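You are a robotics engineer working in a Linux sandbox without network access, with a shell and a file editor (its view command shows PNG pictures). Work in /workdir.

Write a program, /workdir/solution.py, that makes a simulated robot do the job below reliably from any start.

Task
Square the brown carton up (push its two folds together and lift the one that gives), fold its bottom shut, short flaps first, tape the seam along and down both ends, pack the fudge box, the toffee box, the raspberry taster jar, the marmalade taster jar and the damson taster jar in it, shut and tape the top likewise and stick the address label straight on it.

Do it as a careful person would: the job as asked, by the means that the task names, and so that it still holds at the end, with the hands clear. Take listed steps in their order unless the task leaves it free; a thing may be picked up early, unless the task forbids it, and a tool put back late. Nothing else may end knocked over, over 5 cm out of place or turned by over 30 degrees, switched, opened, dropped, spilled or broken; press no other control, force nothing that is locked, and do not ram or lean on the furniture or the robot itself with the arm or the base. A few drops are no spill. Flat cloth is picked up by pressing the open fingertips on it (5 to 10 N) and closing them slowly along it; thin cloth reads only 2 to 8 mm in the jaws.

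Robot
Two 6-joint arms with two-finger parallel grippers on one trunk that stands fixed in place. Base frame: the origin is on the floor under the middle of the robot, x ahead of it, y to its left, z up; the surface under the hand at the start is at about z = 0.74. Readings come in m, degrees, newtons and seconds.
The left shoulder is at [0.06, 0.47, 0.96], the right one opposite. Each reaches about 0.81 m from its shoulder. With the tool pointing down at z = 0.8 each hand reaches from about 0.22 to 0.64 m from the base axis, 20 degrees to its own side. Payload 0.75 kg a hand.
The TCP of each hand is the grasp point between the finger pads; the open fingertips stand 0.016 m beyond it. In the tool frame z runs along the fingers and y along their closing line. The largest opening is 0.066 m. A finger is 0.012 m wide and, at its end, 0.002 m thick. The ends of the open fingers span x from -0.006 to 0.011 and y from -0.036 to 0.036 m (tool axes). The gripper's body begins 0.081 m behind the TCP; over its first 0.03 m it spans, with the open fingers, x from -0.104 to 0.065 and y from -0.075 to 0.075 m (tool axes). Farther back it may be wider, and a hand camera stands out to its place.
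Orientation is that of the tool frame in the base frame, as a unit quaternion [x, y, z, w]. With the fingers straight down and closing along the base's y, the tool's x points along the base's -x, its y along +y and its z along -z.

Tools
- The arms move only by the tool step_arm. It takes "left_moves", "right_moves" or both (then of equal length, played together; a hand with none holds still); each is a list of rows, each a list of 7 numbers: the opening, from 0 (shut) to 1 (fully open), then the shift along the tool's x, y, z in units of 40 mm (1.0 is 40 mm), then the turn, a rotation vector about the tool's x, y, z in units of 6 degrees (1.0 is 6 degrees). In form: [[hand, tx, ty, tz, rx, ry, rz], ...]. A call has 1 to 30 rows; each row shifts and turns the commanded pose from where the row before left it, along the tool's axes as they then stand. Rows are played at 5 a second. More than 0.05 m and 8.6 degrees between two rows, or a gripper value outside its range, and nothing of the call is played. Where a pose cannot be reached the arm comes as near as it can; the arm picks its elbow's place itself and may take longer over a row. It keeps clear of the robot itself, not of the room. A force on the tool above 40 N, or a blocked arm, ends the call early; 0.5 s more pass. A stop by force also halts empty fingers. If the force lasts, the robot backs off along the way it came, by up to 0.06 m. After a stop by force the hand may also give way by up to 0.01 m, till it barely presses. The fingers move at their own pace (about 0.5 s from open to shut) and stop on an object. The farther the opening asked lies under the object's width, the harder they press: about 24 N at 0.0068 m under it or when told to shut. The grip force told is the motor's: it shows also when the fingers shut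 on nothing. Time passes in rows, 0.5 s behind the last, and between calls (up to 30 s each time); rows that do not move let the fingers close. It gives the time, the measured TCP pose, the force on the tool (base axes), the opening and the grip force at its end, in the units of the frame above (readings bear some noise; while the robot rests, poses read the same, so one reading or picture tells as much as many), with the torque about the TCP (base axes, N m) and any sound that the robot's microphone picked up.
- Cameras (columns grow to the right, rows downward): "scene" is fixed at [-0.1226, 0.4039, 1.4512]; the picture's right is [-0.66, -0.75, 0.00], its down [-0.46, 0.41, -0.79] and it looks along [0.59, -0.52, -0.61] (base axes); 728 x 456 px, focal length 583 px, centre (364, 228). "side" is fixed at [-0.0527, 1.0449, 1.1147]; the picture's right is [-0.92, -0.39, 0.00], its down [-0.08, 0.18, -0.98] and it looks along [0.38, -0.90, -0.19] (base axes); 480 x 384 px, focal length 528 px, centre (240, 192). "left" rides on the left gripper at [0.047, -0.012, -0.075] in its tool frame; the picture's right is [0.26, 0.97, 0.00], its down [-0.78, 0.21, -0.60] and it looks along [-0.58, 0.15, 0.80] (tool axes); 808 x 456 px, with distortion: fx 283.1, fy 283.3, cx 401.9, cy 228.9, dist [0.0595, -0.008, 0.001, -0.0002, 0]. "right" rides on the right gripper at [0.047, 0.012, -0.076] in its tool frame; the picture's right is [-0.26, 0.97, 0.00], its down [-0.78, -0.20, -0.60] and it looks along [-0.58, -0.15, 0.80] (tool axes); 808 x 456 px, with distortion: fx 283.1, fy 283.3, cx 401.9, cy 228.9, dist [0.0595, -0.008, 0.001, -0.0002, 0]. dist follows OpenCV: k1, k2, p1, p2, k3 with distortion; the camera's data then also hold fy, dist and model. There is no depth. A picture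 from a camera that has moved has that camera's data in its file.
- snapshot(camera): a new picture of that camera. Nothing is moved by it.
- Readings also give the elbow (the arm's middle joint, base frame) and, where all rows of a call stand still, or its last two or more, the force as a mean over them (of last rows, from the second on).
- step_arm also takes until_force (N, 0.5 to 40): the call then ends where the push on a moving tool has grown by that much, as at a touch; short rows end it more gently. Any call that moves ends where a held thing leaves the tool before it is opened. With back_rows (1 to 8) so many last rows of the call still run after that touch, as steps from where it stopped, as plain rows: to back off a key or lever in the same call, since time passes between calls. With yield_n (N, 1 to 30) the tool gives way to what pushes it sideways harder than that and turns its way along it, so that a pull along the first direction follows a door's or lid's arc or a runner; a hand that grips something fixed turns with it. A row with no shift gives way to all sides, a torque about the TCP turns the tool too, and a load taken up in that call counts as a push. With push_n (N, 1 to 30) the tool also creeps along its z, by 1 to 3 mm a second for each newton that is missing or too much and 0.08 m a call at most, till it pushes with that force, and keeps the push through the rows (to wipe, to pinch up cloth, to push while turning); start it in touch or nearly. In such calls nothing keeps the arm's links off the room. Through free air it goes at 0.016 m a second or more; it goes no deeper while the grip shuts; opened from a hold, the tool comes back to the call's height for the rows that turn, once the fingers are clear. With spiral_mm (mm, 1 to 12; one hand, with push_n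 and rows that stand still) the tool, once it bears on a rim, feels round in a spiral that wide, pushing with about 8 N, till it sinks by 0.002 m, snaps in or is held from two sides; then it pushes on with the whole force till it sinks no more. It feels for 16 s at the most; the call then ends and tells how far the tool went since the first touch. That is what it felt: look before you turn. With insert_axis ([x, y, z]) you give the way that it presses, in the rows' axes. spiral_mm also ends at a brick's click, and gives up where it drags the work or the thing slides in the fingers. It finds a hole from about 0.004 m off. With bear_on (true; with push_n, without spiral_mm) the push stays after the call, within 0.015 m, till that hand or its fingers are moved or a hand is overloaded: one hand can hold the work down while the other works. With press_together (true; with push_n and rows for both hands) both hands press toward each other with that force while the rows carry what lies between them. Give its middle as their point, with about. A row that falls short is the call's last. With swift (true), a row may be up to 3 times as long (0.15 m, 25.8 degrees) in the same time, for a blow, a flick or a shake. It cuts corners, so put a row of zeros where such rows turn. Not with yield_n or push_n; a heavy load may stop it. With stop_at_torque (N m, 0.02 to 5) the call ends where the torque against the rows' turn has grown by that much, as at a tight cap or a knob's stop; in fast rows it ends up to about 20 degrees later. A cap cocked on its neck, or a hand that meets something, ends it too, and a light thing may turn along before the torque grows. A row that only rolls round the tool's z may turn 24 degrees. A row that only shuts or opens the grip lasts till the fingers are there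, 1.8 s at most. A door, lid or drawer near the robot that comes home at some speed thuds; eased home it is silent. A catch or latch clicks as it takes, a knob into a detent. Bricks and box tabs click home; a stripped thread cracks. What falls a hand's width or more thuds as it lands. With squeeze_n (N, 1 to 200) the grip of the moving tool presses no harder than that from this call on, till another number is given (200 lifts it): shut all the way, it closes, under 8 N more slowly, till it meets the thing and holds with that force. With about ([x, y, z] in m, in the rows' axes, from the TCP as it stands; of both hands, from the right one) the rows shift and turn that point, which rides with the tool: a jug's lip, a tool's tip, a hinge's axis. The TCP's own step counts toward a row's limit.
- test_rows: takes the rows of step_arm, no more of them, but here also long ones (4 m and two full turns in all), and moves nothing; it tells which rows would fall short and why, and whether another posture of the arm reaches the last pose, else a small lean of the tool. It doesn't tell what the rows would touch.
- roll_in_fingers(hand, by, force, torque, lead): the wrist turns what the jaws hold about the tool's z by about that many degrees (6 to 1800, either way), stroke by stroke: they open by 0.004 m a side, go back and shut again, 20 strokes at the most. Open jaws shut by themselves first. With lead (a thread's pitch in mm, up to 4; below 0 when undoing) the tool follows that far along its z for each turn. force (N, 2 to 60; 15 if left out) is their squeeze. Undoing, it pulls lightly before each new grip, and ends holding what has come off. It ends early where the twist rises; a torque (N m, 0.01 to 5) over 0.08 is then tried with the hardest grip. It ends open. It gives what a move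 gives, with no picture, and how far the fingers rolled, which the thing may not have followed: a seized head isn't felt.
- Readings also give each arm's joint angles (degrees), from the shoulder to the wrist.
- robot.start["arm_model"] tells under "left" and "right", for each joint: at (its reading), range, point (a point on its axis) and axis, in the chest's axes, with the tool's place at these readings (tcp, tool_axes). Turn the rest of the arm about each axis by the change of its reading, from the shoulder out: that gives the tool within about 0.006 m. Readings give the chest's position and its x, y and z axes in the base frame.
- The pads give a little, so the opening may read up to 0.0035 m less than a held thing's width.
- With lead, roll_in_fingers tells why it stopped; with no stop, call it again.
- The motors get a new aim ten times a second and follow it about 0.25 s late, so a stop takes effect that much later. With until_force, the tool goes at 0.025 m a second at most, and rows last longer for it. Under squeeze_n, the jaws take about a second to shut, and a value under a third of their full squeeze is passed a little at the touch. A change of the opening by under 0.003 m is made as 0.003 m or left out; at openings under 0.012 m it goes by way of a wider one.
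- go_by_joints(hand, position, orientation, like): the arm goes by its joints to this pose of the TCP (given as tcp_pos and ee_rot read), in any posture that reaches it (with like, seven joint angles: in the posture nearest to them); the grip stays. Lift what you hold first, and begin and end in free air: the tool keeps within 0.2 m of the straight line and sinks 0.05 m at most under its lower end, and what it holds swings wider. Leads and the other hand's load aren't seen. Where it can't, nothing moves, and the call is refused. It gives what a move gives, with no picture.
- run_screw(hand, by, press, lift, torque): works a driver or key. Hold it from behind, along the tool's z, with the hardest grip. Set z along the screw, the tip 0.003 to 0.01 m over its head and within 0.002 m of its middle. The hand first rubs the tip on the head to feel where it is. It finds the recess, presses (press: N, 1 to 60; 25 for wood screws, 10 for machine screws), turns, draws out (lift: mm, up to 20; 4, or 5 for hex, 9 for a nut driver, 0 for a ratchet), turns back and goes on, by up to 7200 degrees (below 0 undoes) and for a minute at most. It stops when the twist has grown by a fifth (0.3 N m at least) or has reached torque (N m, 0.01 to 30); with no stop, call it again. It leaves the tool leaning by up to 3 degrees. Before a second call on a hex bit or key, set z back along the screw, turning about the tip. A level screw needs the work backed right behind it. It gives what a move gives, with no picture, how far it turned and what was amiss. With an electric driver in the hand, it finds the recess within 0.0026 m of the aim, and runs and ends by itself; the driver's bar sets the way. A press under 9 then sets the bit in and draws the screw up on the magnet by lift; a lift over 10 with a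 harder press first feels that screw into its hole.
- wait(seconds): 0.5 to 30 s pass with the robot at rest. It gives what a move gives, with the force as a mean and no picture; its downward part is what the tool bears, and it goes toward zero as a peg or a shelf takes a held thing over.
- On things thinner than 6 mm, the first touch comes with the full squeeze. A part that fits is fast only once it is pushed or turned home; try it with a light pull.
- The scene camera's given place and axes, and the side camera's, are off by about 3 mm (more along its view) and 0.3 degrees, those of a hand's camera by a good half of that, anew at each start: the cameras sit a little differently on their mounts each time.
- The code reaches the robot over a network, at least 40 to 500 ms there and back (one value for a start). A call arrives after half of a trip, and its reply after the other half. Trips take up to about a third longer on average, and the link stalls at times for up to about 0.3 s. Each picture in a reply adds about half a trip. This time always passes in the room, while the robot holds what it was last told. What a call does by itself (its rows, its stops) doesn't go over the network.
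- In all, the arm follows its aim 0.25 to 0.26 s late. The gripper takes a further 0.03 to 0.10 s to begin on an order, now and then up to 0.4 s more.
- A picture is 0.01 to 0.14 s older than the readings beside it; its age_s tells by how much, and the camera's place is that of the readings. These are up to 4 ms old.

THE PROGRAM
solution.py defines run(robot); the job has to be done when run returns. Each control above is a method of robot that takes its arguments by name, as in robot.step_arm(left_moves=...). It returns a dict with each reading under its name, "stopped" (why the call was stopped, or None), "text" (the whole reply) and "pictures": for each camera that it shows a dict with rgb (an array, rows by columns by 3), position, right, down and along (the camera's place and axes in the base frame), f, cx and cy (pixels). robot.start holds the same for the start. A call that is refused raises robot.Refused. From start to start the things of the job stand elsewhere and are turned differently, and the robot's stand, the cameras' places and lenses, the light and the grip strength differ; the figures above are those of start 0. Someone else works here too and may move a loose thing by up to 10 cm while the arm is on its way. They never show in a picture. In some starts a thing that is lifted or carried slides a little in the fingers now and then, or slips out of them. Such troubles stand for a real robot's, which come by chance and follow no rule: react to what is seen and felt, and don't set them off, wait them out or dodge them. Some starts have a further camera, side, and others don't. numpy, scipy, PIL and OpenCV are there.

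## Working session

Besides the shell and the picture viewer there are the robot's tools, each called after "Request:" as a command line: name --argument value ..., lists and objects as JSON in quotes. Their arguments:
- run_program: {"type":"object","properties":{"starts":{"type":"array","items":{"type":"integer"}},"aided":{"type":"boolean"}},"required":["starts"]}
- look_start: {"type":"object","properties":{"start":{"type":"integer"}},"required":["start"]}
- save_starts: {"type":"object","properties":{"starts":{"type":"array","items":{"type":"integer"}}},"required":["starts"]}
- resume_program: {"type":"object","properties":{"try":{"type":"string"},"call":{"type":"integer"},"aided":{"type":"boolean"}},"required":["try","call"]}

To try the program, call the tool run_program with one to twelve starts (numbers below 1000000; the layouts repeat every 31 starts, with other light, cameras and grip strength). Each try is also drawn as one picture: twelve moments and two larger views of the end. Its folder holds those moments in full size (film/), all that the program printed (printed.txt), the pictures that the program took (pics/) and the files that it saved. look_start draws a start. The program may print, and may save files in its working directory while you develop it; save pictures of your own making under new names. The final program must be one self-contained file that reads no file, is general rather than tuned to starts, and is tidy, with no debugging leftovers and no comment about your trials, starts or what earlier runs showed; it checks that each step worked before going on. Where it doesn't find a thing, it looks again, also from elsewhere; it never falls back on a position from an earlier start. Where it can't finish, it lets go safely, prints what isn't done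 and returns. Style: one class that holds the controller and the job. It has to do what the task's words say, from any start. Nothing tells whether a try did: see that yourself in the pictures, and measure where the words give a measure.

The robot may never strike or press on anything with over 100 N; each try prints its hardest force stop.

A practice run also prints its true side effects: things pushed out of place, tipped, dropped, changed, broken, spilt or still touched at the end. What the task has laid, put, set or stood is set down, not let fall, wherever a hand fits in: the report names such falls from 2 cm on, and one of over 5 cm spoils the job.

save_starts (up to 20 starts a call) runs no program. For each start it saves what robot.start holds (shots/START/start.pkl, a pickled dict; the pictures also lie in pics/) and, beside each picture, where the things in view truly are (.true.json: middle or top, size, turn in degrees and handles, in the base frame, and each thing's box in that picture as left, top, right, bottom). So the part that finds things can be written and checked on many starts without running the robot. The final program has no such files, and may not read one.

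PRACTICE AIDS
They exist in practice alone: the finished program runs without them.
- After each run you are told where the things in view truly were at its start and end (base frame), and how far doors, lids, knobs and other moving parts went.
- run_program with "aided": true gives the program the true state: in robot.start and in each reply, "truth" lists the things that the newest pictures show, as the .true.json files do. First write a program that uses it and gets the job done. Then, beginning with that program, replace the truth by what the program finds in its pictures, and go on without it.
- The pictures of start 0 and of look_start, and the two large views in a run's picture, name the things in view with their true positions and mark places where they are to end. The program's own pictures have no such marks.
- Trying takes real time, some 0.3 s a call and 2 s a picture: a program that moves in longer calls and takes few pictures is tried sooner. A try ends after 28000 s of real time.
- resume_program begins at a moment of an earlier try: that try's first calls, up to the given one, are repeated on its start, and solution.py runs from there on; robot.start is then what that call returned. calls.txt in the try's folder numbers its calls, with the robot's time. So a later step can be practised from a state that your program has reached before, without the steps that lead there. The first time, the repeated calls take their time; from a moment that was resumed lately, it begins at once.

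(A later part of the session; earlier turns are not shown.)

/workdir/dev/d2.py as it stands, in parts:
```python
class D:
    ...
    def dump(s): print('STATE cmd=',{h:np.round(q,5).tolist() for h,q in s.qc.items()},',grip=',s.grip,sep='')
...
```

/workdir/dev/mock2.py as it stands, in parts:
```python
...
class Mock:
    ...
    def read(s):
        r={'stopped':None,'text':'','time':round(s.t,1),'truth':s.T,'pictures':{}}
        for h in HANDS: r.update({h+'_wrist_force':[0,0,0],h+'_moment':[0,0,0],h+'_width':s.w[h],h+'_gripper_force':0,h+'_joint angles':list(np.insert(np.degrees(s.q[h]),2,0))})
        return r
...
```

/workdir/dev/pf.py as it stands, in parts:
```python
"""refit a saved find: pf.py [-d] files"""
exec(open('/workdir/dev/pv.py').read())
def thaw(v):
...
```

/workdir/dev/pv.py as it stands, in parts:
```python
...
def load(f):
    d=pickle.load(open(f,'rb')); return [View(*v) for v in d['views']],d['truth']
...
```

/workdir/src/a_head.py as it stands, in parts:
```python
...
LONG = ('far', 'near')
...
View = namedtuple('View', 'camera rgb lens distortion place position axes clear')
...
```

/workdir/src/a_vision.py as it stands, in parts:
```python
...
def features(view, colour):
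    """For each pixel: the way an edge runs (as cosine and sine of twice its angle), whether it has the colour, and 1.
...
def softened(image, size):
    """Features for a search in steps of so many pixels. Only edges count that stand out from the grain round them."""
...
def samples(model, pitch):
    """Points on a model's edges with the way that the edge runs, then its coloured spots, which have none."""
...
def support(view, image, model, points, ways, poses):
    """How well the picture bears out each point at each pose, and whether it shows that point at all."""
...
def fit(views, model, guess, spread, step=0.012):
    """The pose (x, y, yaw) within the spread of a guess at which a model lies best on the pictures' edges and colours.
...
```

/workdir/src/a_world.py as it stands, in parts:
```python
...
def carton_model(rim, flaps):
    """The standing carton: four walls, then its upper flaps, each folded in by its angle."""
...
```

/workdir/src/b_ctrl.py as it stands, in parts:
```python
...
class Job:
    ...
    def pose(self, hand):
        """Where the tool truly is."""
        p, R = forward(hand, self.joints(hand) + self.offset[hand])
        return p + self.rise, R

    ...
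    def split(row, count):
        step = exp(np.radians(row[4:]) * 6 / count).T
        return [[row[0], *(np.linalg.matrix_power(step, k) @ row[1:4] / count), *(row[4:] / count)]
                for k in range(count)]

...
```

Request:
resume_program --try "078_start122" --call 946 --aided true

```text
start 122: the program ran to its end; ended at 1715 s after 16 calls; force stops 0; side effects: jam carton front top is still touched; parcel gun is still touched; picture: runs/080_start122/film.png
truly, at the start (base frame, m): brown carton middle [0.37, -0.161, 0.742], turned -86.0 degrees; fudge box middle [0.649, -0.124, 0.754], turned -129.0 degrees; brown carton inside top [0.326, -0.164, 0.818], turned -86.0 degrees; toffee box middle [0.638, -0.302, 0.757], turned -175.0 degrees; raspberry taster jar middle [0.337, 0.133, 0.761], turned 63.0 degrees; marmalade taster jar middle [0.433, 0.071, 0.761], turned -90.0 degrees; damson taster jar middle [0.561, -0.084, 0.761], turned 20.0 degrees; address label middle [0.599, 0.073, 0.815], turned -82.0 degrees; brown carton back wall middle [0.381, -0.311, 0.751], turned to 178.0 degrees (shut 90.0, open 0.0); brown carton back top flap middle [0.47, -0.304, 0.751], turned to 0.0 degrees (shut 90.0, open 0.0); brown carton right wall middle [0.383, -0.341, 0.744], turned to 2.0 degrees (shut 90.0, open 0.0); brown carton back bottom flap middle [0.293, -0.317, 0.751], turned to 0.0 degrees (shut 90.0, open 0.0); brown carton right bottom flap middle [0.299, -0.347, 0.744], turned to -0.0 degrees (shut 90.0, open 0.0); brown carton left wall middle [0.368, -0.131, 0.748], turned to 2.0 degrees (shut 90.0, open 0.0); brown carton front top flap middle [0.459, -0.155, 0.742], turned to 0.0 degrees (shut 90.0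, open 0.0); brown carton left top flap middle [0.453, -0.125, 0.748], turned to 0.0 degrees (shut 90.0, open 0.0)
truly, at the end (base frame, m): brown carton middle [0.404, -0.032, 0.792], turned -41.0 degrees; address label middle [0.599, 0.073, 0.815], turned -82.0 degrees; brown carton front top flap middle [0.379, -0.06, 0.843], turned to 90.3 degrees (shut 90.0, open 0.0); red tape gun middle [0.199, 0.045, 1.019], turned -37.0 degrees; brown carton left top flap middle [0.305, -0.045, 0.839], turned to 90.0 degrees (shut 90.0, open 0.0); brown carton back top flap middle [0.333, -0.123, 0.843], turned to 90.0 degrees (shut 90.0, open 0.0); brown carton left wall middle [0.276, -0.022, 0.792], turned to 87.4 degrees (shut 90.0, open 0.0); brown carton right top flap middle [0.407, -0.138, 0.839], turned to 90.0 degrees (shut 90.0, open 0.0); brown carton back wall middle [0.308, -0.152, 0.792], turned to 92.6 degrees (shut 90.0, open 0.0); brown carton right wall middle [0.437, -0.162, 0.792], turned to 87.4 degrees (shut 90.0, open 0.0); label feeder middle [0.625, 0.077, 0.777], turned -82.0 degrees; teal t-shirt middle [0.609, 0.261, 0.775], its own corners (two of the hem, then the upper outer ends) [[0.634, 0.201, 0.741], [0.586, 0.251, 0.741], [0.62, 0.367, 0.741], [0.648, 0.285, 0.741]], the middle of its top edge [0.631, 0.277, 0.817], 17% lying open
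truly, parts that move: brown carton back wall turns from 90 (shut) to 0 (open) degrees: 178 at the start, 92.6 to 178 on the way, 92.6 at the end; brown carton back top flap turns from 90 (shut) to 0 (open) degrees: 0 at the start, 0 to 90 on the way, 90 at the end; brown carton right wall turns from 90 (shut) to 0 (open) degrees: 2 at the start, 2 to 87.4 on the way, 87.4 at the end; brown carton back bottom flap turns from 90 (shut) to 0 (open) degrees: 0 at the start, 0 to 0 on the way, 0 at the end; brown carton right bottom flap turns from 90 (shut) to 0 (open) degrees: -0 at the start, -0 to -0 on the way, -0 at the end; brown carton left wall turns from 90 (shut) to 0 (open) degrees: 2 at the start, 2 to 87.4 on the way, 87.4 at the end; brown carton front top flap turns from 90 (shut) to 0 (open) degrees: 0 at the start, 0 to 90.3 on the way, 90.3 at the end; brown carton left top flap turns from 90 (shut) to 0 (open) degrees: 0 at the start, 0 to 90 on the way, 90 at the end
[ 99.1  60.3  51.5 -76.7  93.8  39.9] [1.5, -9.6, -1.2]
a [0, -2, 0, 0, 0, 0] 3 q [60.3 51.5] lag [ 0.  -2.   0.  -0.1  0.   0.1] F [ -3.  19. -13.] 23 None
b [0, 0, 2, 0, 0, 0] 6 q [60.1 53.5] lag [ 0.  -1.8  0.   0.   0.  -0.2] F [ -4.  25. -12.] 28 None
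c [0, 0.7, 0, 0, 0, 0] 2 q [60.  53.7] lag [ 0.  -1.  -0.2  0.   0.  -0.3] F [-2.  4. -7.] 8 None
d [0, 0, -2, 0, 0, 0] 2 q [60. 52.] lag [ 0.  -1.  -0.5 -0.1  0.   0. ] F [ 0. -5. -8.] 9 None
e [0, -3, 0, 0, 0, 0] 1 q [57.8 51.9] lag [ 0.  -1.8 -0.4 -0.1  0.   0. ] F [ -1.   6. -12.] 14 None
g [0, 0, 0, 2, 0, 0] 3 q [57.7 51.5] lag [ 0.  -1.7  0.   0.1  0.1  0.1] F [  1.   2. -10.] 11 None
h [0, 0, 0, 0, -2, 0] 3 q [57.7 51.4] lag [ 0.  -1.7  0.1 -0.1 -0.2  0.1] F [-3. 11. -9.] 15 None
i [-2, 0, 0, 0, 0, 0] 3 q [57.7 51.5] lag [-0.1 -1.7  0.  -0.1 -0.   0.2] F [ -2.  13. -11.] 17 None
j [0, -2, 2, 0, 0, 0] 10 q [56.3 52.7] lag [-0.1 -2.3  0.8 -0.1  0.1  0. ] F [ -2.  26. -12.] 28 None
j2 [0, 2, -2, 0, 0, 0] 10 q [56.3 52.1] lag [-0.1 -0.3 -0.6 -0.1 -0.   0. ] F [  2. -13.  -3.] 14 None
k [0, -2, 2, 0, 0, 0] 4 q [56.3 52.5] lag [-0.1 -2.3  1.  -0.1 -0.   0. ] F [ -2.  25. -12.] 28 None
k2 [0, 2, -2, 0, 0, 0] 4 q [56.2 51.7] lag [-0.1 -0.2 -0.2 -0.1 -0.   0. ] F [  2. -16.  -3.] 16 None
l [0, -4, 4, 0, 0, 0] 2 q [54.  54.9] lag [-0.1 -2.   0.6 -0.1 -0.   0. ] F [ -4.  24. -11.] 27 None
l2 [0, 4, -4, 0, 0, 0] 6 q [55.6 52.3] lag [-0.2  0.4 -0.8 -0.1 -0.   0. ] F [  2. -20.  -1.] 20 None
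m [0, -8, 4, 0, 0, 0] 3 q [50. 55.] lag [-0.1 -2.   0.5 -0.1  0.1  0. ] F [-3. 24. -9.] 26 None
n [0, -8, 4, 0, 0, 0] 3 q [42.4 58.3] lag [-0.1 -2.4  1.2 -0.2  0.2  0.3] F [-2. 23. -7.] 24 None
```

```bash
cd /workdir; awk '$1>=688 && $1<=745' runs/078_start122/log.txt | cut -c1-200; echo; awk '$1>=915 && $1<=945' runs/078_start138/log.txt | cut -c1-170; cat src/j_label.py src/f_shut.py
```

```text
688 1214s packed l[379,6,947] b[0,0,1] w54.1 r[367,-389,1079] b[-1,1,0] | bt=-48 ft=-50 lb=90 w=88 w=88 c[453,0,792] y-88 t90 
689 1214s   goods fud[12,-68,-82]y-178t0 tof[14,74,-79]y-178t0 ras[-46,-13,-77]y94t5 mar[3,11,-77]y-56t5 dam[49,-17,-76]y10t7
689 1214s CK 8
689 1214s == stage 8 seal
694 1219s find carton standing moved[0,1] q[0.27 0.   0.93] err[0,-1] 0.0
694 1219s   flaps {'left': 0, 'right': 0, 'far': -50.0, 'near': -50.0} [375,-4,843] 2.3 {'rt': 0, 'lt': 0, 'bt': -48, 'ft': -50, 'rb': 90}
700 1232s astride l[503,9,878] b[-1,0,0] w40.0 r[247,-18,876] b[1,0,2] w40.0 | bb=90 bt=-51 fb=90 ft=-50 w=88 c[453,0,792] y-88 t90 
702 1237s bent flaps l[400,10,897] b[11,3,5] w40.6 r[342,-19,903] b[-2,-3,-1] w40.6 | bt=30 fb=90 ft=24 w=88 w=88 c[442,8,792] y-82 t90 
710 1247s find carton standing moved[-13,-1] q[0.17 0.   1.09] err[-4,-2] 1.2
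710 1247s   flaps {'left': 0, 'right': 0, 'far': 75, 'near': -20} [362,-5,843] 9.2 {'lt': 0, 'rt': 0, 'bt': 6, 'ft': 5, 'rb': 90}
710 1247s   check: the flaps do not stand upright [2,-1,-1]w66 [-3,0,7]w66
710 1247s WARN recover bent flaps the flaps do not stand upright
720 1261s find carton standing moved[0,0] q[0.19 0.   1.02] err[-4,-2] 0.9
720 1261s   flaps {'left': 0, 'right': 0, 'far': 5, 'near': 10} [364,-5,843] 9.1 {'rt': 0, 'lt': 0, 'bt': 6, 'ft': 5, 'rb': 90}
729 1279s gripped l[439,22,900] b[-1,0,0] w2.6 r[293,-30,901] b[-2,-2,-2] w2.6 | fb=90 w=88 w=88 c[442,8,793] y-82 t90 
736 1290s shifted l[401,-27,948] b[2,1,1] w39.4 r[329,-165,945] b[-1,1,4] w39.4 | bb=90 w=88 w=88 c[414,-35,792] y-41 t90 
741 1296s find carton standing moved[3,-1] q[0.15 0.   1.16] err[4,-3] 0.9

915 1293s find carton standing moved[2,2] q[0.22 0.98 0.96] err[3,-2] -0.0
915 1293s DBG tape 1.0
916 1293s taped l[331,-2,1035] b[-2,0,4] r[272,-223,1000] b[4,2,3] | bb=90 bt=90 ft=90 lt=90 w=88 rt=90 w=88 c[414,-33,792] y-40 t90 
916 1293s CK 9
916 1293s == stage 9 stick_label
920 1298s find label  moved[1,-1] q[0.53 0.99 1.75] err[1,-1] -0.4
925 1302s find carton standing moved[-1,0] q[0.23 1.   0.96] err[2,-2] -0.0
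925 1302s swing -30 -1 0.52
931 1318s at label l[571,64,820] b[-1,-1,1] w36.8 r[274,-223,996] b[3,4,7] | bt=90 fb=90 ft=90 lt=90 rt=90 w=88 c[414,-33,792] y-40 t90 
932 1318s    ! stopped in row 1 (left hand): the force on the tool passed its limit at 40 N (the readings are from after the stop); the commanded pose is now the measured
932 1319s WARN recover at label stopped in row 1 (left hand): the force on the tool passed its limit at 40 N (the readings are from after the stop); the commanded pose is
941 1329s find label  moved[0,2] q[0.58 0.99 1.75] err[1,0] -0.2

    # ---------------------------------------------------------------- the label

    @staticmethod
    def label_aim(bend, yaw, grip, swing, side):
        """The left hand on the label's near third, which it turns up; `bend` is where that third ends."""
        along = turn(Z, yaw) @ frame([cos(30), 0, -sin(30)], x=Y)
        R = along @ turn(Y, swing) @ np.diag([side, side, 1])
        return Aim(bend - along[:, 2] * 0.018 - R @ [0.003, 0, TIP], R, grip)

    def peel_aims(self, swing, side):
        """Before the label, at it, and drawing it off."""
        place, yaw = self.places['label']
        along = turn(Z, yaw) @ X
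        at = self.label_aim(np.r_[place, FEEDER - 0.003] - along * LABEL[0] / 6, yaw, 0.55, swing, side)
        return [shifted(at, Z * 0.05 - along * 0.045), shifted(at, Z * 0.004 - along * 0.03), at,
                *(shifted(at, Z * up - along * back, grip=0.0) for back, up in ((0.02, 0.02), (0.05, 0.06), (0.07, 0.11)))]

    def lay_aims(self, swing, side):
        """The hanging label comes down on the far flap, then sinks flat about its far edge; the last two aims draw the hand back."""
        free, slopes = LABEL[0] * 2 / 3, np.linspace(47, 0, 5)
        bends = [self.on_carton(free * cos(slope) - LABEL[0] / 2, 0.036, 0.003 + free * sin(slope)) for slope in slopes]
        aims = [self.label_aim(bend, self.yaw - 90, 0.0, swing, side) for bend in (bends[0] + Z * 0.04, *bends)]
        return [*aims, *(shifted(aims[-1], -aims[-1].R[:, 2] * back, grip=0.25) for back in ([0.055, 0.055, 0.03], 0.085))]

    def label_ease(self, swing, side):
        ease = min(self.ease('left', self.peel_aims(swing, side), self.obstacles('label')),
                   self.ease('left', self.lay_aims(swing, side), self.obstacles('carton')), 0.7)
        return ease - abs(swing) / 250 + side / 20

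    def make_room(self):
        """Pushes the carton away from the label as far as the left hand needs to take that."""
        rim, options = self.rim, []
        for way in (0, 0.03, 0.05, 0.07):
            self.record_carton(rim - self.way(0, way, 0), self.yaw)
            options += [(self.label_ease(*swing) - way * 3, way) for swing in SWINGS]
        self.record_carton(rim, self.yaw)
        way, touch = max(options)[1], self.push_aim('far', 0, -0.03, 0, self.tool(25, 20, 0), 1.0)
        if way:
            self.travel(left=shifted(touch, self.way(0, 0.02, 0.06)))
            self.move(0.06, hold=1, left=[shifted(touch, self.way(0, 0.015, 0)), touch, shifted(touch, -self.way(0, way, 0), push=-self.way(0, 4, 0))])
            self.move(left=[shifted(touch, self.way(0, 0.02 - way, up)) for up in (0, 0.06)])
            self.record_carton(rim - self.way(0, way, 0), self.yaw)
            self.locate_carton()
            self.debug('DBG nudged', way)

    def label_press(self, along, force=0.0, up=0.0):
        R = self.tool(0, -15, 90)
        return Aim(self.on_carton(along, 0.036, 0.002 + up) - R @ [0.003, 0, TIP], R, 0.7, -Z * force)

    def take_label(self):
        self.locate('label', 'left')
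        self.locate_carton()
        self.make_room()
        self.swing = max(SWINGS, key=lambda swing: self.label_ease(*swing))
        self.debug('swing', *self.swing, round(self.label_ease(*self.swing), 2))
        above, before, at, *peel = self.peel_aims(*self.swing)
        self.travel(left=above)
        self.move(0.08, left=before)
        self.settle('left')
        self.move(0.05, left=at)
        self.settle('left')
        self.mark('at label')
        self.grip('left', 0)
        self.held['left'], self.load['left'] = 'address label', shell((-0.04, 0.04), (-0.03, 0.03), (TIP, 0.11), 0.04)
        self.move(0.04, left=peel)
        self.mark('peeled')

    def lay_label(self):
        """The right hand presses two thirds of the label down before the left one lets the last third go."""
        above, *laying, back, away = self.lay_aims(*self.swing)
        self.travel(left=above)
        self.settle('left')
        self.move(0.04, left=laying)
        self.settle('left')
        self.load['left'], self.labelled = np.empty((0, 3)), True
        self.mark('laid')
        self.travel(right=self.label_press(-0.038, up=0.04))
        self.press_label(-0.038, -0.005)
        self.let_go('left', 0.25)
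        self.move(0.03, left=back)
        self.move(0.08, left=away)
        self.travel(left=self.rest_aim('left')._replace(grip=0.25))

    def press_label(self, *places):
        """Stamps on the label at each place along it, and stays on the last."""
        for along in places:
            here = self.aim['right']._replace(push=(0, 0, 0))
            self.move(0.05, hold=2, right=[here, shifted(here, Z * 0.013), *(self.label_press(along, *how) for how in ((0, 0.013), (), (8,)))])

    def stick_label(self):
        if self.labelled:
            self.locate_carton()
            self.travel(right=self.label_press(-0.038, up=0.04))
            self.press_label(-0.038, -0.005)
        else:
            if not self.held['left']:
                self.take_label()
            self.lay_label()
        self.press_label(0.04)
        self.move(0.08, right=[self.label_press(0.04), self.label_press(0.04, up=0.06)])
        self.mark('labelled')
        self.check_label()

    def check_label(self):
        self.locate_carton()
        middle, self.labelled = self.on_carton(0, 0.036, 0.002), False
        found, _ = self.find('address label', [label_model(middle[2])], middle, self.yaw - 90, 25, HANDS, from_here=True)
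        self.debug('DBG label', np.round(turn(Z, self.yaw)[:2, :2].T @ (found.place - middle[:2]) * 1000), round(found.yaw - self.yaw + 90, 1))
        if abs(found.yaw - self.yaw + 90) > 8 or np.linalg.norm(found.place - middle[:2]) > 0.03:
            print('The label is on, but it does not sit straight.')

    # ---------------------------------------------------------------- folding the flaps shut

    def shut_short_flaps(self):
        """Both are bent well past level; then the right hand's open fingers hold the two down."""
        def both(angle, force=0.0):
            lean = np.interp(angle, [0, 90, 135], [35, 32, 19])
            return {h: self.push_aim(h, angle, 0.046, 0, self.tool(-5, SIDE[h] * lean, 0), 0.0, force) for h in HANDS}
        self.travel(**{h: shifted(aim, Z * 0.05) for h, aim in both(-25).items()})
        self.sweep(0.1, [both(-25), both(-12)])
        self.settle(*HANDS)
        self.mark('at short flaps')
        self.sweep(0.05, [both(0), *[both(angle, 5) for angle in range(15, 91, 15)]])
        self.mark('short')
        self.sweep(0.05, [both(angle, 5) for angle in (105, 120, 131)], hold=2)
        self.mark('short2')
        self.sweep(0.08, [both(110, 2), both(85), both(60)])
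        self.mark('short3')
        R = self.tool(10, -10, 0)
        hold = Aim(self.on_carton(0.007, 0.01, -0.018) - R @ [0.003, 0, TIP], R, 1.0)
        self.move(left=shifted(self.aim['left'], self.way(0.07, 0, 0.03)), right=shifted(hold, Z * 0.05))
        self.settle('right')
        self.move(0.05, right=[hold._replace(push=-Z * 2), hold._replace(push=-Z * 6)])
        self.record_carton(self.rim, self.yaw, left=90, right=90)
        self.mark('handed over')
        self.check(0 < self.behind('right')[2] + 0.006 < 0.022, 'the short flaps have not come down')

    def shut_near_flap(self, crease, lean):
        """The left hand breaks the crease with a pinch; the right one takes over and presses the flap down.

        It bears down all the while, or the carton would tip away."""
        aside = self.way(0.06, 0, 0.015)

        def pinch(angle, grip, force=0):
            return self.pinch_aim('near', angle, 0.054, 0.073, self.tool(0, lean, 90), grip, -Z * force)

        def push(angle, force=0, down=0):
            aim = self.push_aim('near', angle, 0.06, -0.025, self.tool(np.interp(angle, [30, 90], [-42, -22]), -20, -80), 0.0, force)
            return aim._replace(push=aim.push - Z * down)
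        self.travel(left=shifted(pinch(0, 0.8), aside))
        self.move(0.08, left=pinch(0, 0.8))
        self.settle('left')
        self.grip('left', 0)
        self.mark('pinched')
        self.check(self.width('left') > 0.0012, 'the flap is not in the fingers')
        self.move(0.05, left=[pinch(a, 0, 4) for a in np.linspace(0, crease, 7)[1:]])
        self.mark('creased')
        right = self.aim['right']._replace(push=(0, 0, 0))
        self.move(0.1, right=[shifted(right, Z * 0.02), shifted(right, Z * 0.1), shifted(push(crease - 6), Z * 0.05), push(crease - 14)])
        self.move(0.05, hold=1, right=[push(crease - 2), push(crease, 4, 4)], left=[self.aim['left'], pinch(crease, 0)])
        self.mark('taken over')
        self.grip('left', 0.2)
        self.move(0.1, left=shifted(pinch(crease, 0.2), aside))
        self.move(0.05, hold=1, right=[push(crease + 10, 5, 4), push(75, 6, 4), push(90, 16)])
        self.record_carton(self.rim, self.yaw, near=90)
        self.mark('near shut')
        self.check_shut('right')

    def check_shut(self, hand):
        """A fingertip that has pressed a flap shut rests on it at the height of the rim."""
        behind = self.behind(hand)
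        self.check(abs(behind[2] - 0.002) < 0.008 and np.linalg.norm(behind) < 0.015, 'a flap has not come down')

    def shut_far_flap(self):
        """The left hand draws the last flap in and ends astride the seam."""
        def pull(angle, radius, force=0, down=0):
            aim = self.pull_aim('far', angle, radius, 0.06, self.tool(max(0, -angle) * 0.4, 25, -90), force)
            return aim._replace(push=aim.push - Z * down)
        self.travel(left=shifted(pull(-18, 0.056), Z * 0.05))
        self.move(0.08, left=pull(-15, 0.056))
        self.mark('at far')
        self.move(0.05, left=[pull(0, 0.056), pull(15, 0.054, 6, 4), pull(45, 0.05, 7, 3), pull(70, 0.047, 8), pull(90, 0.042, 12)])
        self.move(0.08, left=self.aim['left']._replace(push=-Z * 16),
                  right=shifted(self.aim['right'], self.way(-0.04, -0.04, 0.07), push=(0, 0, 0)))
        self.record_carton(self.rim, self.yaw, far=90)
        self.mark('shut')
        self.check_shut('left')

    def shut(self):
        self.raise_flaps()
        self.shift_carton()
        self.shut_short_flaps()
        self.shut_near_flap(*((40, 60) if self.packed else (54, 70)))
        self.shut_far_flap()
```

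```bash
cd /workdir; cat src/a_vision.py | sed -n 60,197p; cat dev/pv.py | head -30
```

```text
    window, gain = (1 + 2 * round((7 + 2 * size) / shrink),) * 2, max(1.0, float(size) / 5)
    return cv2.merge([(way - cv2.blur(way, window) * shown) * gain for way in (cosine, sine)] + [tinted, shown])


def samples(model, pitch):
    """Points on a model's edges with the way that the edge runs, then its coloured spots, which have none."""
    rows = [np.c_[np.reshape(model.spots, (-1, 3)), np.zeros((len(model.spots), 3))]]
    for block, axis in itertools.product(model.blocks, range(3)):
        count = round(2 * block.half[axis] / pitch - 0.2)
        ticks = [(2 * np.arange(count) + 1) / max(count, 1) - 1 if k == axis else (-1, 1) for k in range(3)]
        points = block.centre + (np.stack(np.meshgrid(*ticks), -1).reshape(-1, 3) * block.half) @ block.R.T
        rows.append(np.c_[points, np.tile(block.R[:, axis], (len(points), 1))])
    for x, y, z, radius in model.rings:
        rows.append([[x + radius * cos(a), y + radius * sin(a), z, -sin(a), cos(a), 0]
                     for a in np.linspace(0, 360, max(12, round(6 * radius / pitch)), endpoint=False)])
    return np.hsplit(np.vstack(rows), 2)


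def in_sight(points, eye, blocks):
    seen = np.ones(len(points), bool)
    for block in blocks:
        start, end = (points - block.centre) @ block.R, (eye - block.centre) @ block.R
        with np.errstate(divide='ignore', invalid='ignore'):
            cuts = (np.array([-1, 1])[:, None, None] * (block.half - 0.0002) - start) / (end - start)
        seen &= np.maximum(cuts.min(0).max(1), 0) > np.minimum(cuts.max(0).min(1), 1)
    return seen


def placed(points, poses, shift=1):
    """The points at each pose (x, y, yaw in radians)."""
    x, y, yaw = poses.T[:, :, None].astype(np.float32)
    c, s, (px, py, pz) = np.cos(yaw), np.sin(yaw), points.T.astype(np.float32)
    return np.stack([c * px - s * py + x * shift, s * px + c * py + y * shift, pz + 0 * x], -1)


def support(view, image, model, points, ways, poses):
    """How well the picture bears out each point at each pose, and whether it shows that point at all."""
    x, y, yaw = np.median(poses, axis=0)
    seen = in_sight(points, spin(2, -yaw) @ (view.position - [x, y, 0]), model.blocks)
    result = np.zeros((2, len(poses), len(points)), np.float32)
    if seen.any():
        world = placed(points[seen], poses)
        pixels, depth = project(view, world)
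        run = project(view, world + 0.002 * placed(ways[seen], poses, 0))[0] - pixels
        u, v = run[..., 0], run[..., 1]
        pixels = ((pixels + 0.5) / round(len(view.rgb) / len(image)) - 0.5).astype(np.float32)
        found = cv2.remap(image, pixels, None, cv2.INTER_LINEAR) * (depth > 0.03)[..., None]
        along = (found[..., 0] * (u * u - v * v) + found[..., 1] * 2 * u * v) / (u * u + v * v + 1e-9)
        result[:, :, seen] = np.where(ways[seen].any(1), along, found[..., 2]), found[..., 3]
    return result


def fit(views, model, guess, spread, step=0.012):
    """The pose (x, y, yaw) within the spread of a guess at which a model lies best on the pictures' edges and colours.

    The best poses of a coarse search, and the guess itself, are followed up in ever finer steps."""
    images = [features(view, model.colour).astype(np.float16) for view in views]
    points, _ = samples(model, 0.01)
    scale = np.array([1, 1, 1 / np.sqrt((points[:, :2] ** 2).sum(1).mean())]) * (np.array(spread) > 0)
    guess, spread = (np.array([x, y, math.radians(yaw)]) for x, y, yaw in (guess, spread))

    def grid(about, counts):
        return about + np.array(list(itertools.product(*(range(-n, n + 1) for n in counts)))) * scale * step

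    def tally(groups):
        """For each pose of each group: the support of the edges and of the spots, and how much of both is shown."""
        points, ways = samples(model, max(0.008, 1.5 * step))
        parts = np.column_stack([part / max(1, part.sum()) for part in (ways.any(1), ~ways.any(1))]).astype(np.float32)
        sums = [np.zeros((2, len(poses), 2)) for poses in groups]
        for view, image in zip(views, images):
            distance = np.linalg.norm(view.position - [*np.median(groups[0], axis=0)[:2], TABLE])
            image = softened(image.astype(np.float32), view.lens[0, 0] * step / distance)
            for poses, total in zip(groups, sums):
                for k in range(0, len(poses), 500):
                    total[:, k:k + 500] += support(view, image, model, points, ways, poses[k:k + 500]) @ parts
        return sums
    groups, keep, own = [grid(guess, np.ceil(spread / (scale * step + 1e-9)).astype(int))], 20, guess
    while True:
        found = []
        for poses, (borne, shown) in zip(groups, tally(groups)):
            scores = borne / (shown + 1) @ [2, 1]
            for _ in range(keep if len(groups) == 1 else 1):
                best = scores.argmax()
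                found.append((scores[best], poses[best], *borne[best] / (shown[best] + 0.01), shown[best, 0]))
                scores[(np.abs(poses - poses[best]) <= 2.1 * scale * step).all(1)] = -np.inf
        own = found[-1][1] if len(groups) > 1 else own
        found.sort(key=lambda entry: -entry[0])
        if step < 0.0005:
            _, pose, *quality = found[0]
            return Fit(pose[:2], math.degrees(pose[2]), *quality, model)
        step, keep = step / 2, max(1, keep * 3 // 5)
        groups = [grid(pose, 2 * (scale > 0)) for pose in [entry[1] for entry in found[:keep]] + [own]]


def refine(views, model, placing, values, sizes, doubt=0.0):
    """The values, near those given, by which `placing` lays a model best on the pictures' edges; and its support.

    It makes a rotation and a shift of them. They are doubted as they grow."""
    points, ways = samples(model._replace(spots=()), 0.004)
    images = [features(view, None) for view in views]

    def cost(x, blurred):
        R, shift = placing(x)
        local = [view._replace(position=R.T @ (view.position - shift), axes=R.T @ view.axes) for view in views]
        borne, shown = sum(support(v, image, model, points, ways, np.zeros((1, 3))) for v, image in zip(local, blurred)).sum((1, 2))
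        return np.sum(doubt * x * x) - borne / (shown + 10)
    for size in sizes:
        simplex = values + np.eye(len(values) + 1, len(values), -1) * math.sqrt(size)
        best = minimize(cost, values, ([softened(image, size) for image in images],), 'Nelder-Mead',
                        options=dict(initial_simplex=simplex, xatol=0.1, fatol=0.001))
        values = best.x
    return values, -best.fun


def believed(found):
    return found.shown > 0.4 and found.edges > found.model.least and (found.tint > 0.3 or not found.model.colour)


def likeliest(views, make, values, found):
    """The value for which the model made of it, lying as found, is best borne out by the pictures."""
    images, pose = [softened(features(v, None), 3) for v in views], np.r_[found.place, math.radians(found.yaw)]

    def score(value):
        model = make(value)
        points, ways = samples(model, 0.008)
        borne, shown = sum(support(v, image, model, points, ways, pose[None]) for v, image in zip(views, images)).sum((1, 2))
        return borne - 0.1 * shown
    return max(values, key=score)


def top_view(views, points):
    """The colour at each of an array of points, as most pictures have it: hue, saturation and value."""
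    layers = []
    for view in views:
        pixels, depth = project(view, points)
        shown = cv2.remap(view.clear, pixels.astype(np.float32), None, cv2.INTER_NEAREST) * (depth > 0.03) > 0
        layers.append(np.ma.array(cv2.remap(view.rgb, pixels.astype(np.float32), None, cv2.INTER_LINEAR), mask=np.dstack([~shown] * 3)))
    return cv2.split(cv2.cvtColor(np.ma.median(np.ma.stack(layers), axis=0).filled(0).astype(np.float32) / 255, cv2.COLOR_RGB2HSV))
"""offline perception helpers"""
import pickle,glob,json,time,sys
exec(open('/workdir/src/a_head.py').read()); exec(open('/workdir/src/a_vision.py').read()); exec(open('/workdir/src/a_world.py').read())
np.set_printoptions(suppress=True,precision=3,linewidth=200)
def load(f):
    d=pickle.load(open(f,'rb')); return [View(*v) for v in d['views']],d['truth']
def ortho(v,x,y,z,pitch):
    xs,ys=np.arange(x[1],x[0],-pitch),np.arange(y[1],y[0],-pitch); P=np.stack([*np.meshgrid(xs,ys,indexing='ij'),np.full((len(xs),len(ys)),z)],-1)
    px,d=project(v,P); px=px.astype(np.float32); return cv2.remap(v.rgb,px,None,cv2.INTER_LINEAR),(cv2.remap(v.clear,px,None,cv2.INTER_NEAREST)>0)&(d>0.02)
def save(img,f='/workdir/pics/a.png'): cv2.imwrite(f,img[...,::-1])
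```

```bash
cd /workdir; cat > dev/flapeval.py <<'EOF'
exec(open('/workdir/dev/pv.py').read())
import re,os
out=[]
for log in sorted(glob.glob('/workdir/runs/07[78]_*/log.txt'))[int(sys.argv[1])::2]:
    for l in open(log):
        if '  flaps {' not in l: continue
        n=int(l.split()[0]); f=os.path.dirname(log)+f'/find{n:04}.views'
        if not os.path.exists(f): continue
        d=pickle.load(open(f,'rb')); views=[View(*v) for v in d['views']]; T=eval(l[l.rindex('{'):]); target,yaw,turns=d['guess']; H=target[2]+0.02; flaps=dict(d['flaps'])
        k='b' if H>0.9 else 't'; true={'far':T.get('f'+k),'near':T.get('b'+k)}
        found=fit(views,carton_model(H,flaps),(*target[:2],yaw),(0.03,0.03,10))
        images=[softened(features(v,None),3) for v in views]; pose=np.r_[found.place,math.radians(found.yaw)]; C={}
        for flap in LONG:
            c=[]
            for a in range(-75,91,5):
                m=carton_model(H,{**flaps,flap:a}); p,w=samples(m,0.008)
                c.append([support(v,im,m,p,w,pose[None]).sum((1,2)) for v,im in zip(views,images)])
            C[flap]=np.array(c)
        out.append(dict(f=f,true=true,exp=flaps,C=C,H=H,edges=found.edges))
pickle.dump(out,open(f'/tmp/fl{sys.argv[1]}.pkl','wb'))
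EOF
export OMP_NUM_THREADS=1 OPENBLAS_NUM_THREADS=1; (python3 dev/flapeval.py 0 & python3 dev/flapeval.py 1; wait); cat > /tmp/q.py <<'EOF'
import pickle,numpy as np
np.set_printoptions(suppress=True,precision=0,linewidth=220)
D=pickle.load(open('/tmp/fl0.pkl','rb'))+pickle.load(open('/tmp/fl1.pkl','rb')); A=np.arange(-75,91,5); print(len(D))
for prior in (0,0.05,0.1,0.2):
    errs=[];marg=[]
    for d in D:
        for fl in ('far','near'):
            if d['true'][fl] is None: continue
            c=d['C'][fl].sum(1); s=c[:,0]-0.1*c[:,1]; s2=s-prior*np.minimum(np.abs(A-d['exp'][fl]),40); e=A[s2.argmax()]-d['true'][fl]; errs.append(e)
            if prior==0:
                near=np.abs(A-d['true'][fl])<=12; m=s[near].max()-s[~near].max(); marg.append(m)
                if m<2: print(d['f'][14:],fl,'true',d['true'][fl],'exp',d['exp'][fl],'got',A[s.argmax()],'margin',round(m,1))
    print(prior,len(errs),np.histogram(np.abs(errs),[0,5,10,15,20,30,200])[0], np.percentile(marg,[5,25,50,75]) if marg else '')
EOF
python3 /tmp/q.py
```

```text
93
077_start100/find0458.views far true -48 exp -50 got -30 margin -4.5
077_start100/find0468.views far true -48 exp -30 got -30 margin -5.9
077_start100/find0483.views far true -53 exp -50 got -40 margin -5.9
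078_start122/find0710.views far true 5 exp 0 got 75 margin -1.5
078_start122/find0710.views near true 6 exp 0 got -20 margin -2.7
078_start122/find0720.views far true 5 exp 75 got 5 margin 0.4
078_start111/find0463.views near true -47 exp -50 got -70 margin -2.5
078_start151/find0438.views near true -45 exp -50 got -45 margin 0.1
0 186 [168  11   2   2   2   1] [ 4. 18. 26. 36.]
0.05 186 [169  10   2   2   2   1] 
0.1 186 [171   8   2   2   2   1] 
0.2 186 [172   8   2   2   1   1] 
```

```bash
cd /workdir; python3 dev/pf.py runs/078_start122/find0710.views
```

```text
/078_start122/find0710.views carton standing [ 0.362 -0.005] 9.5 [0.17 0.   1.09] [-4. -2.] 1.2 [array([0.15, 0.49]), array([0.1 , 0.39]), array([0.28, 0.21])]
```

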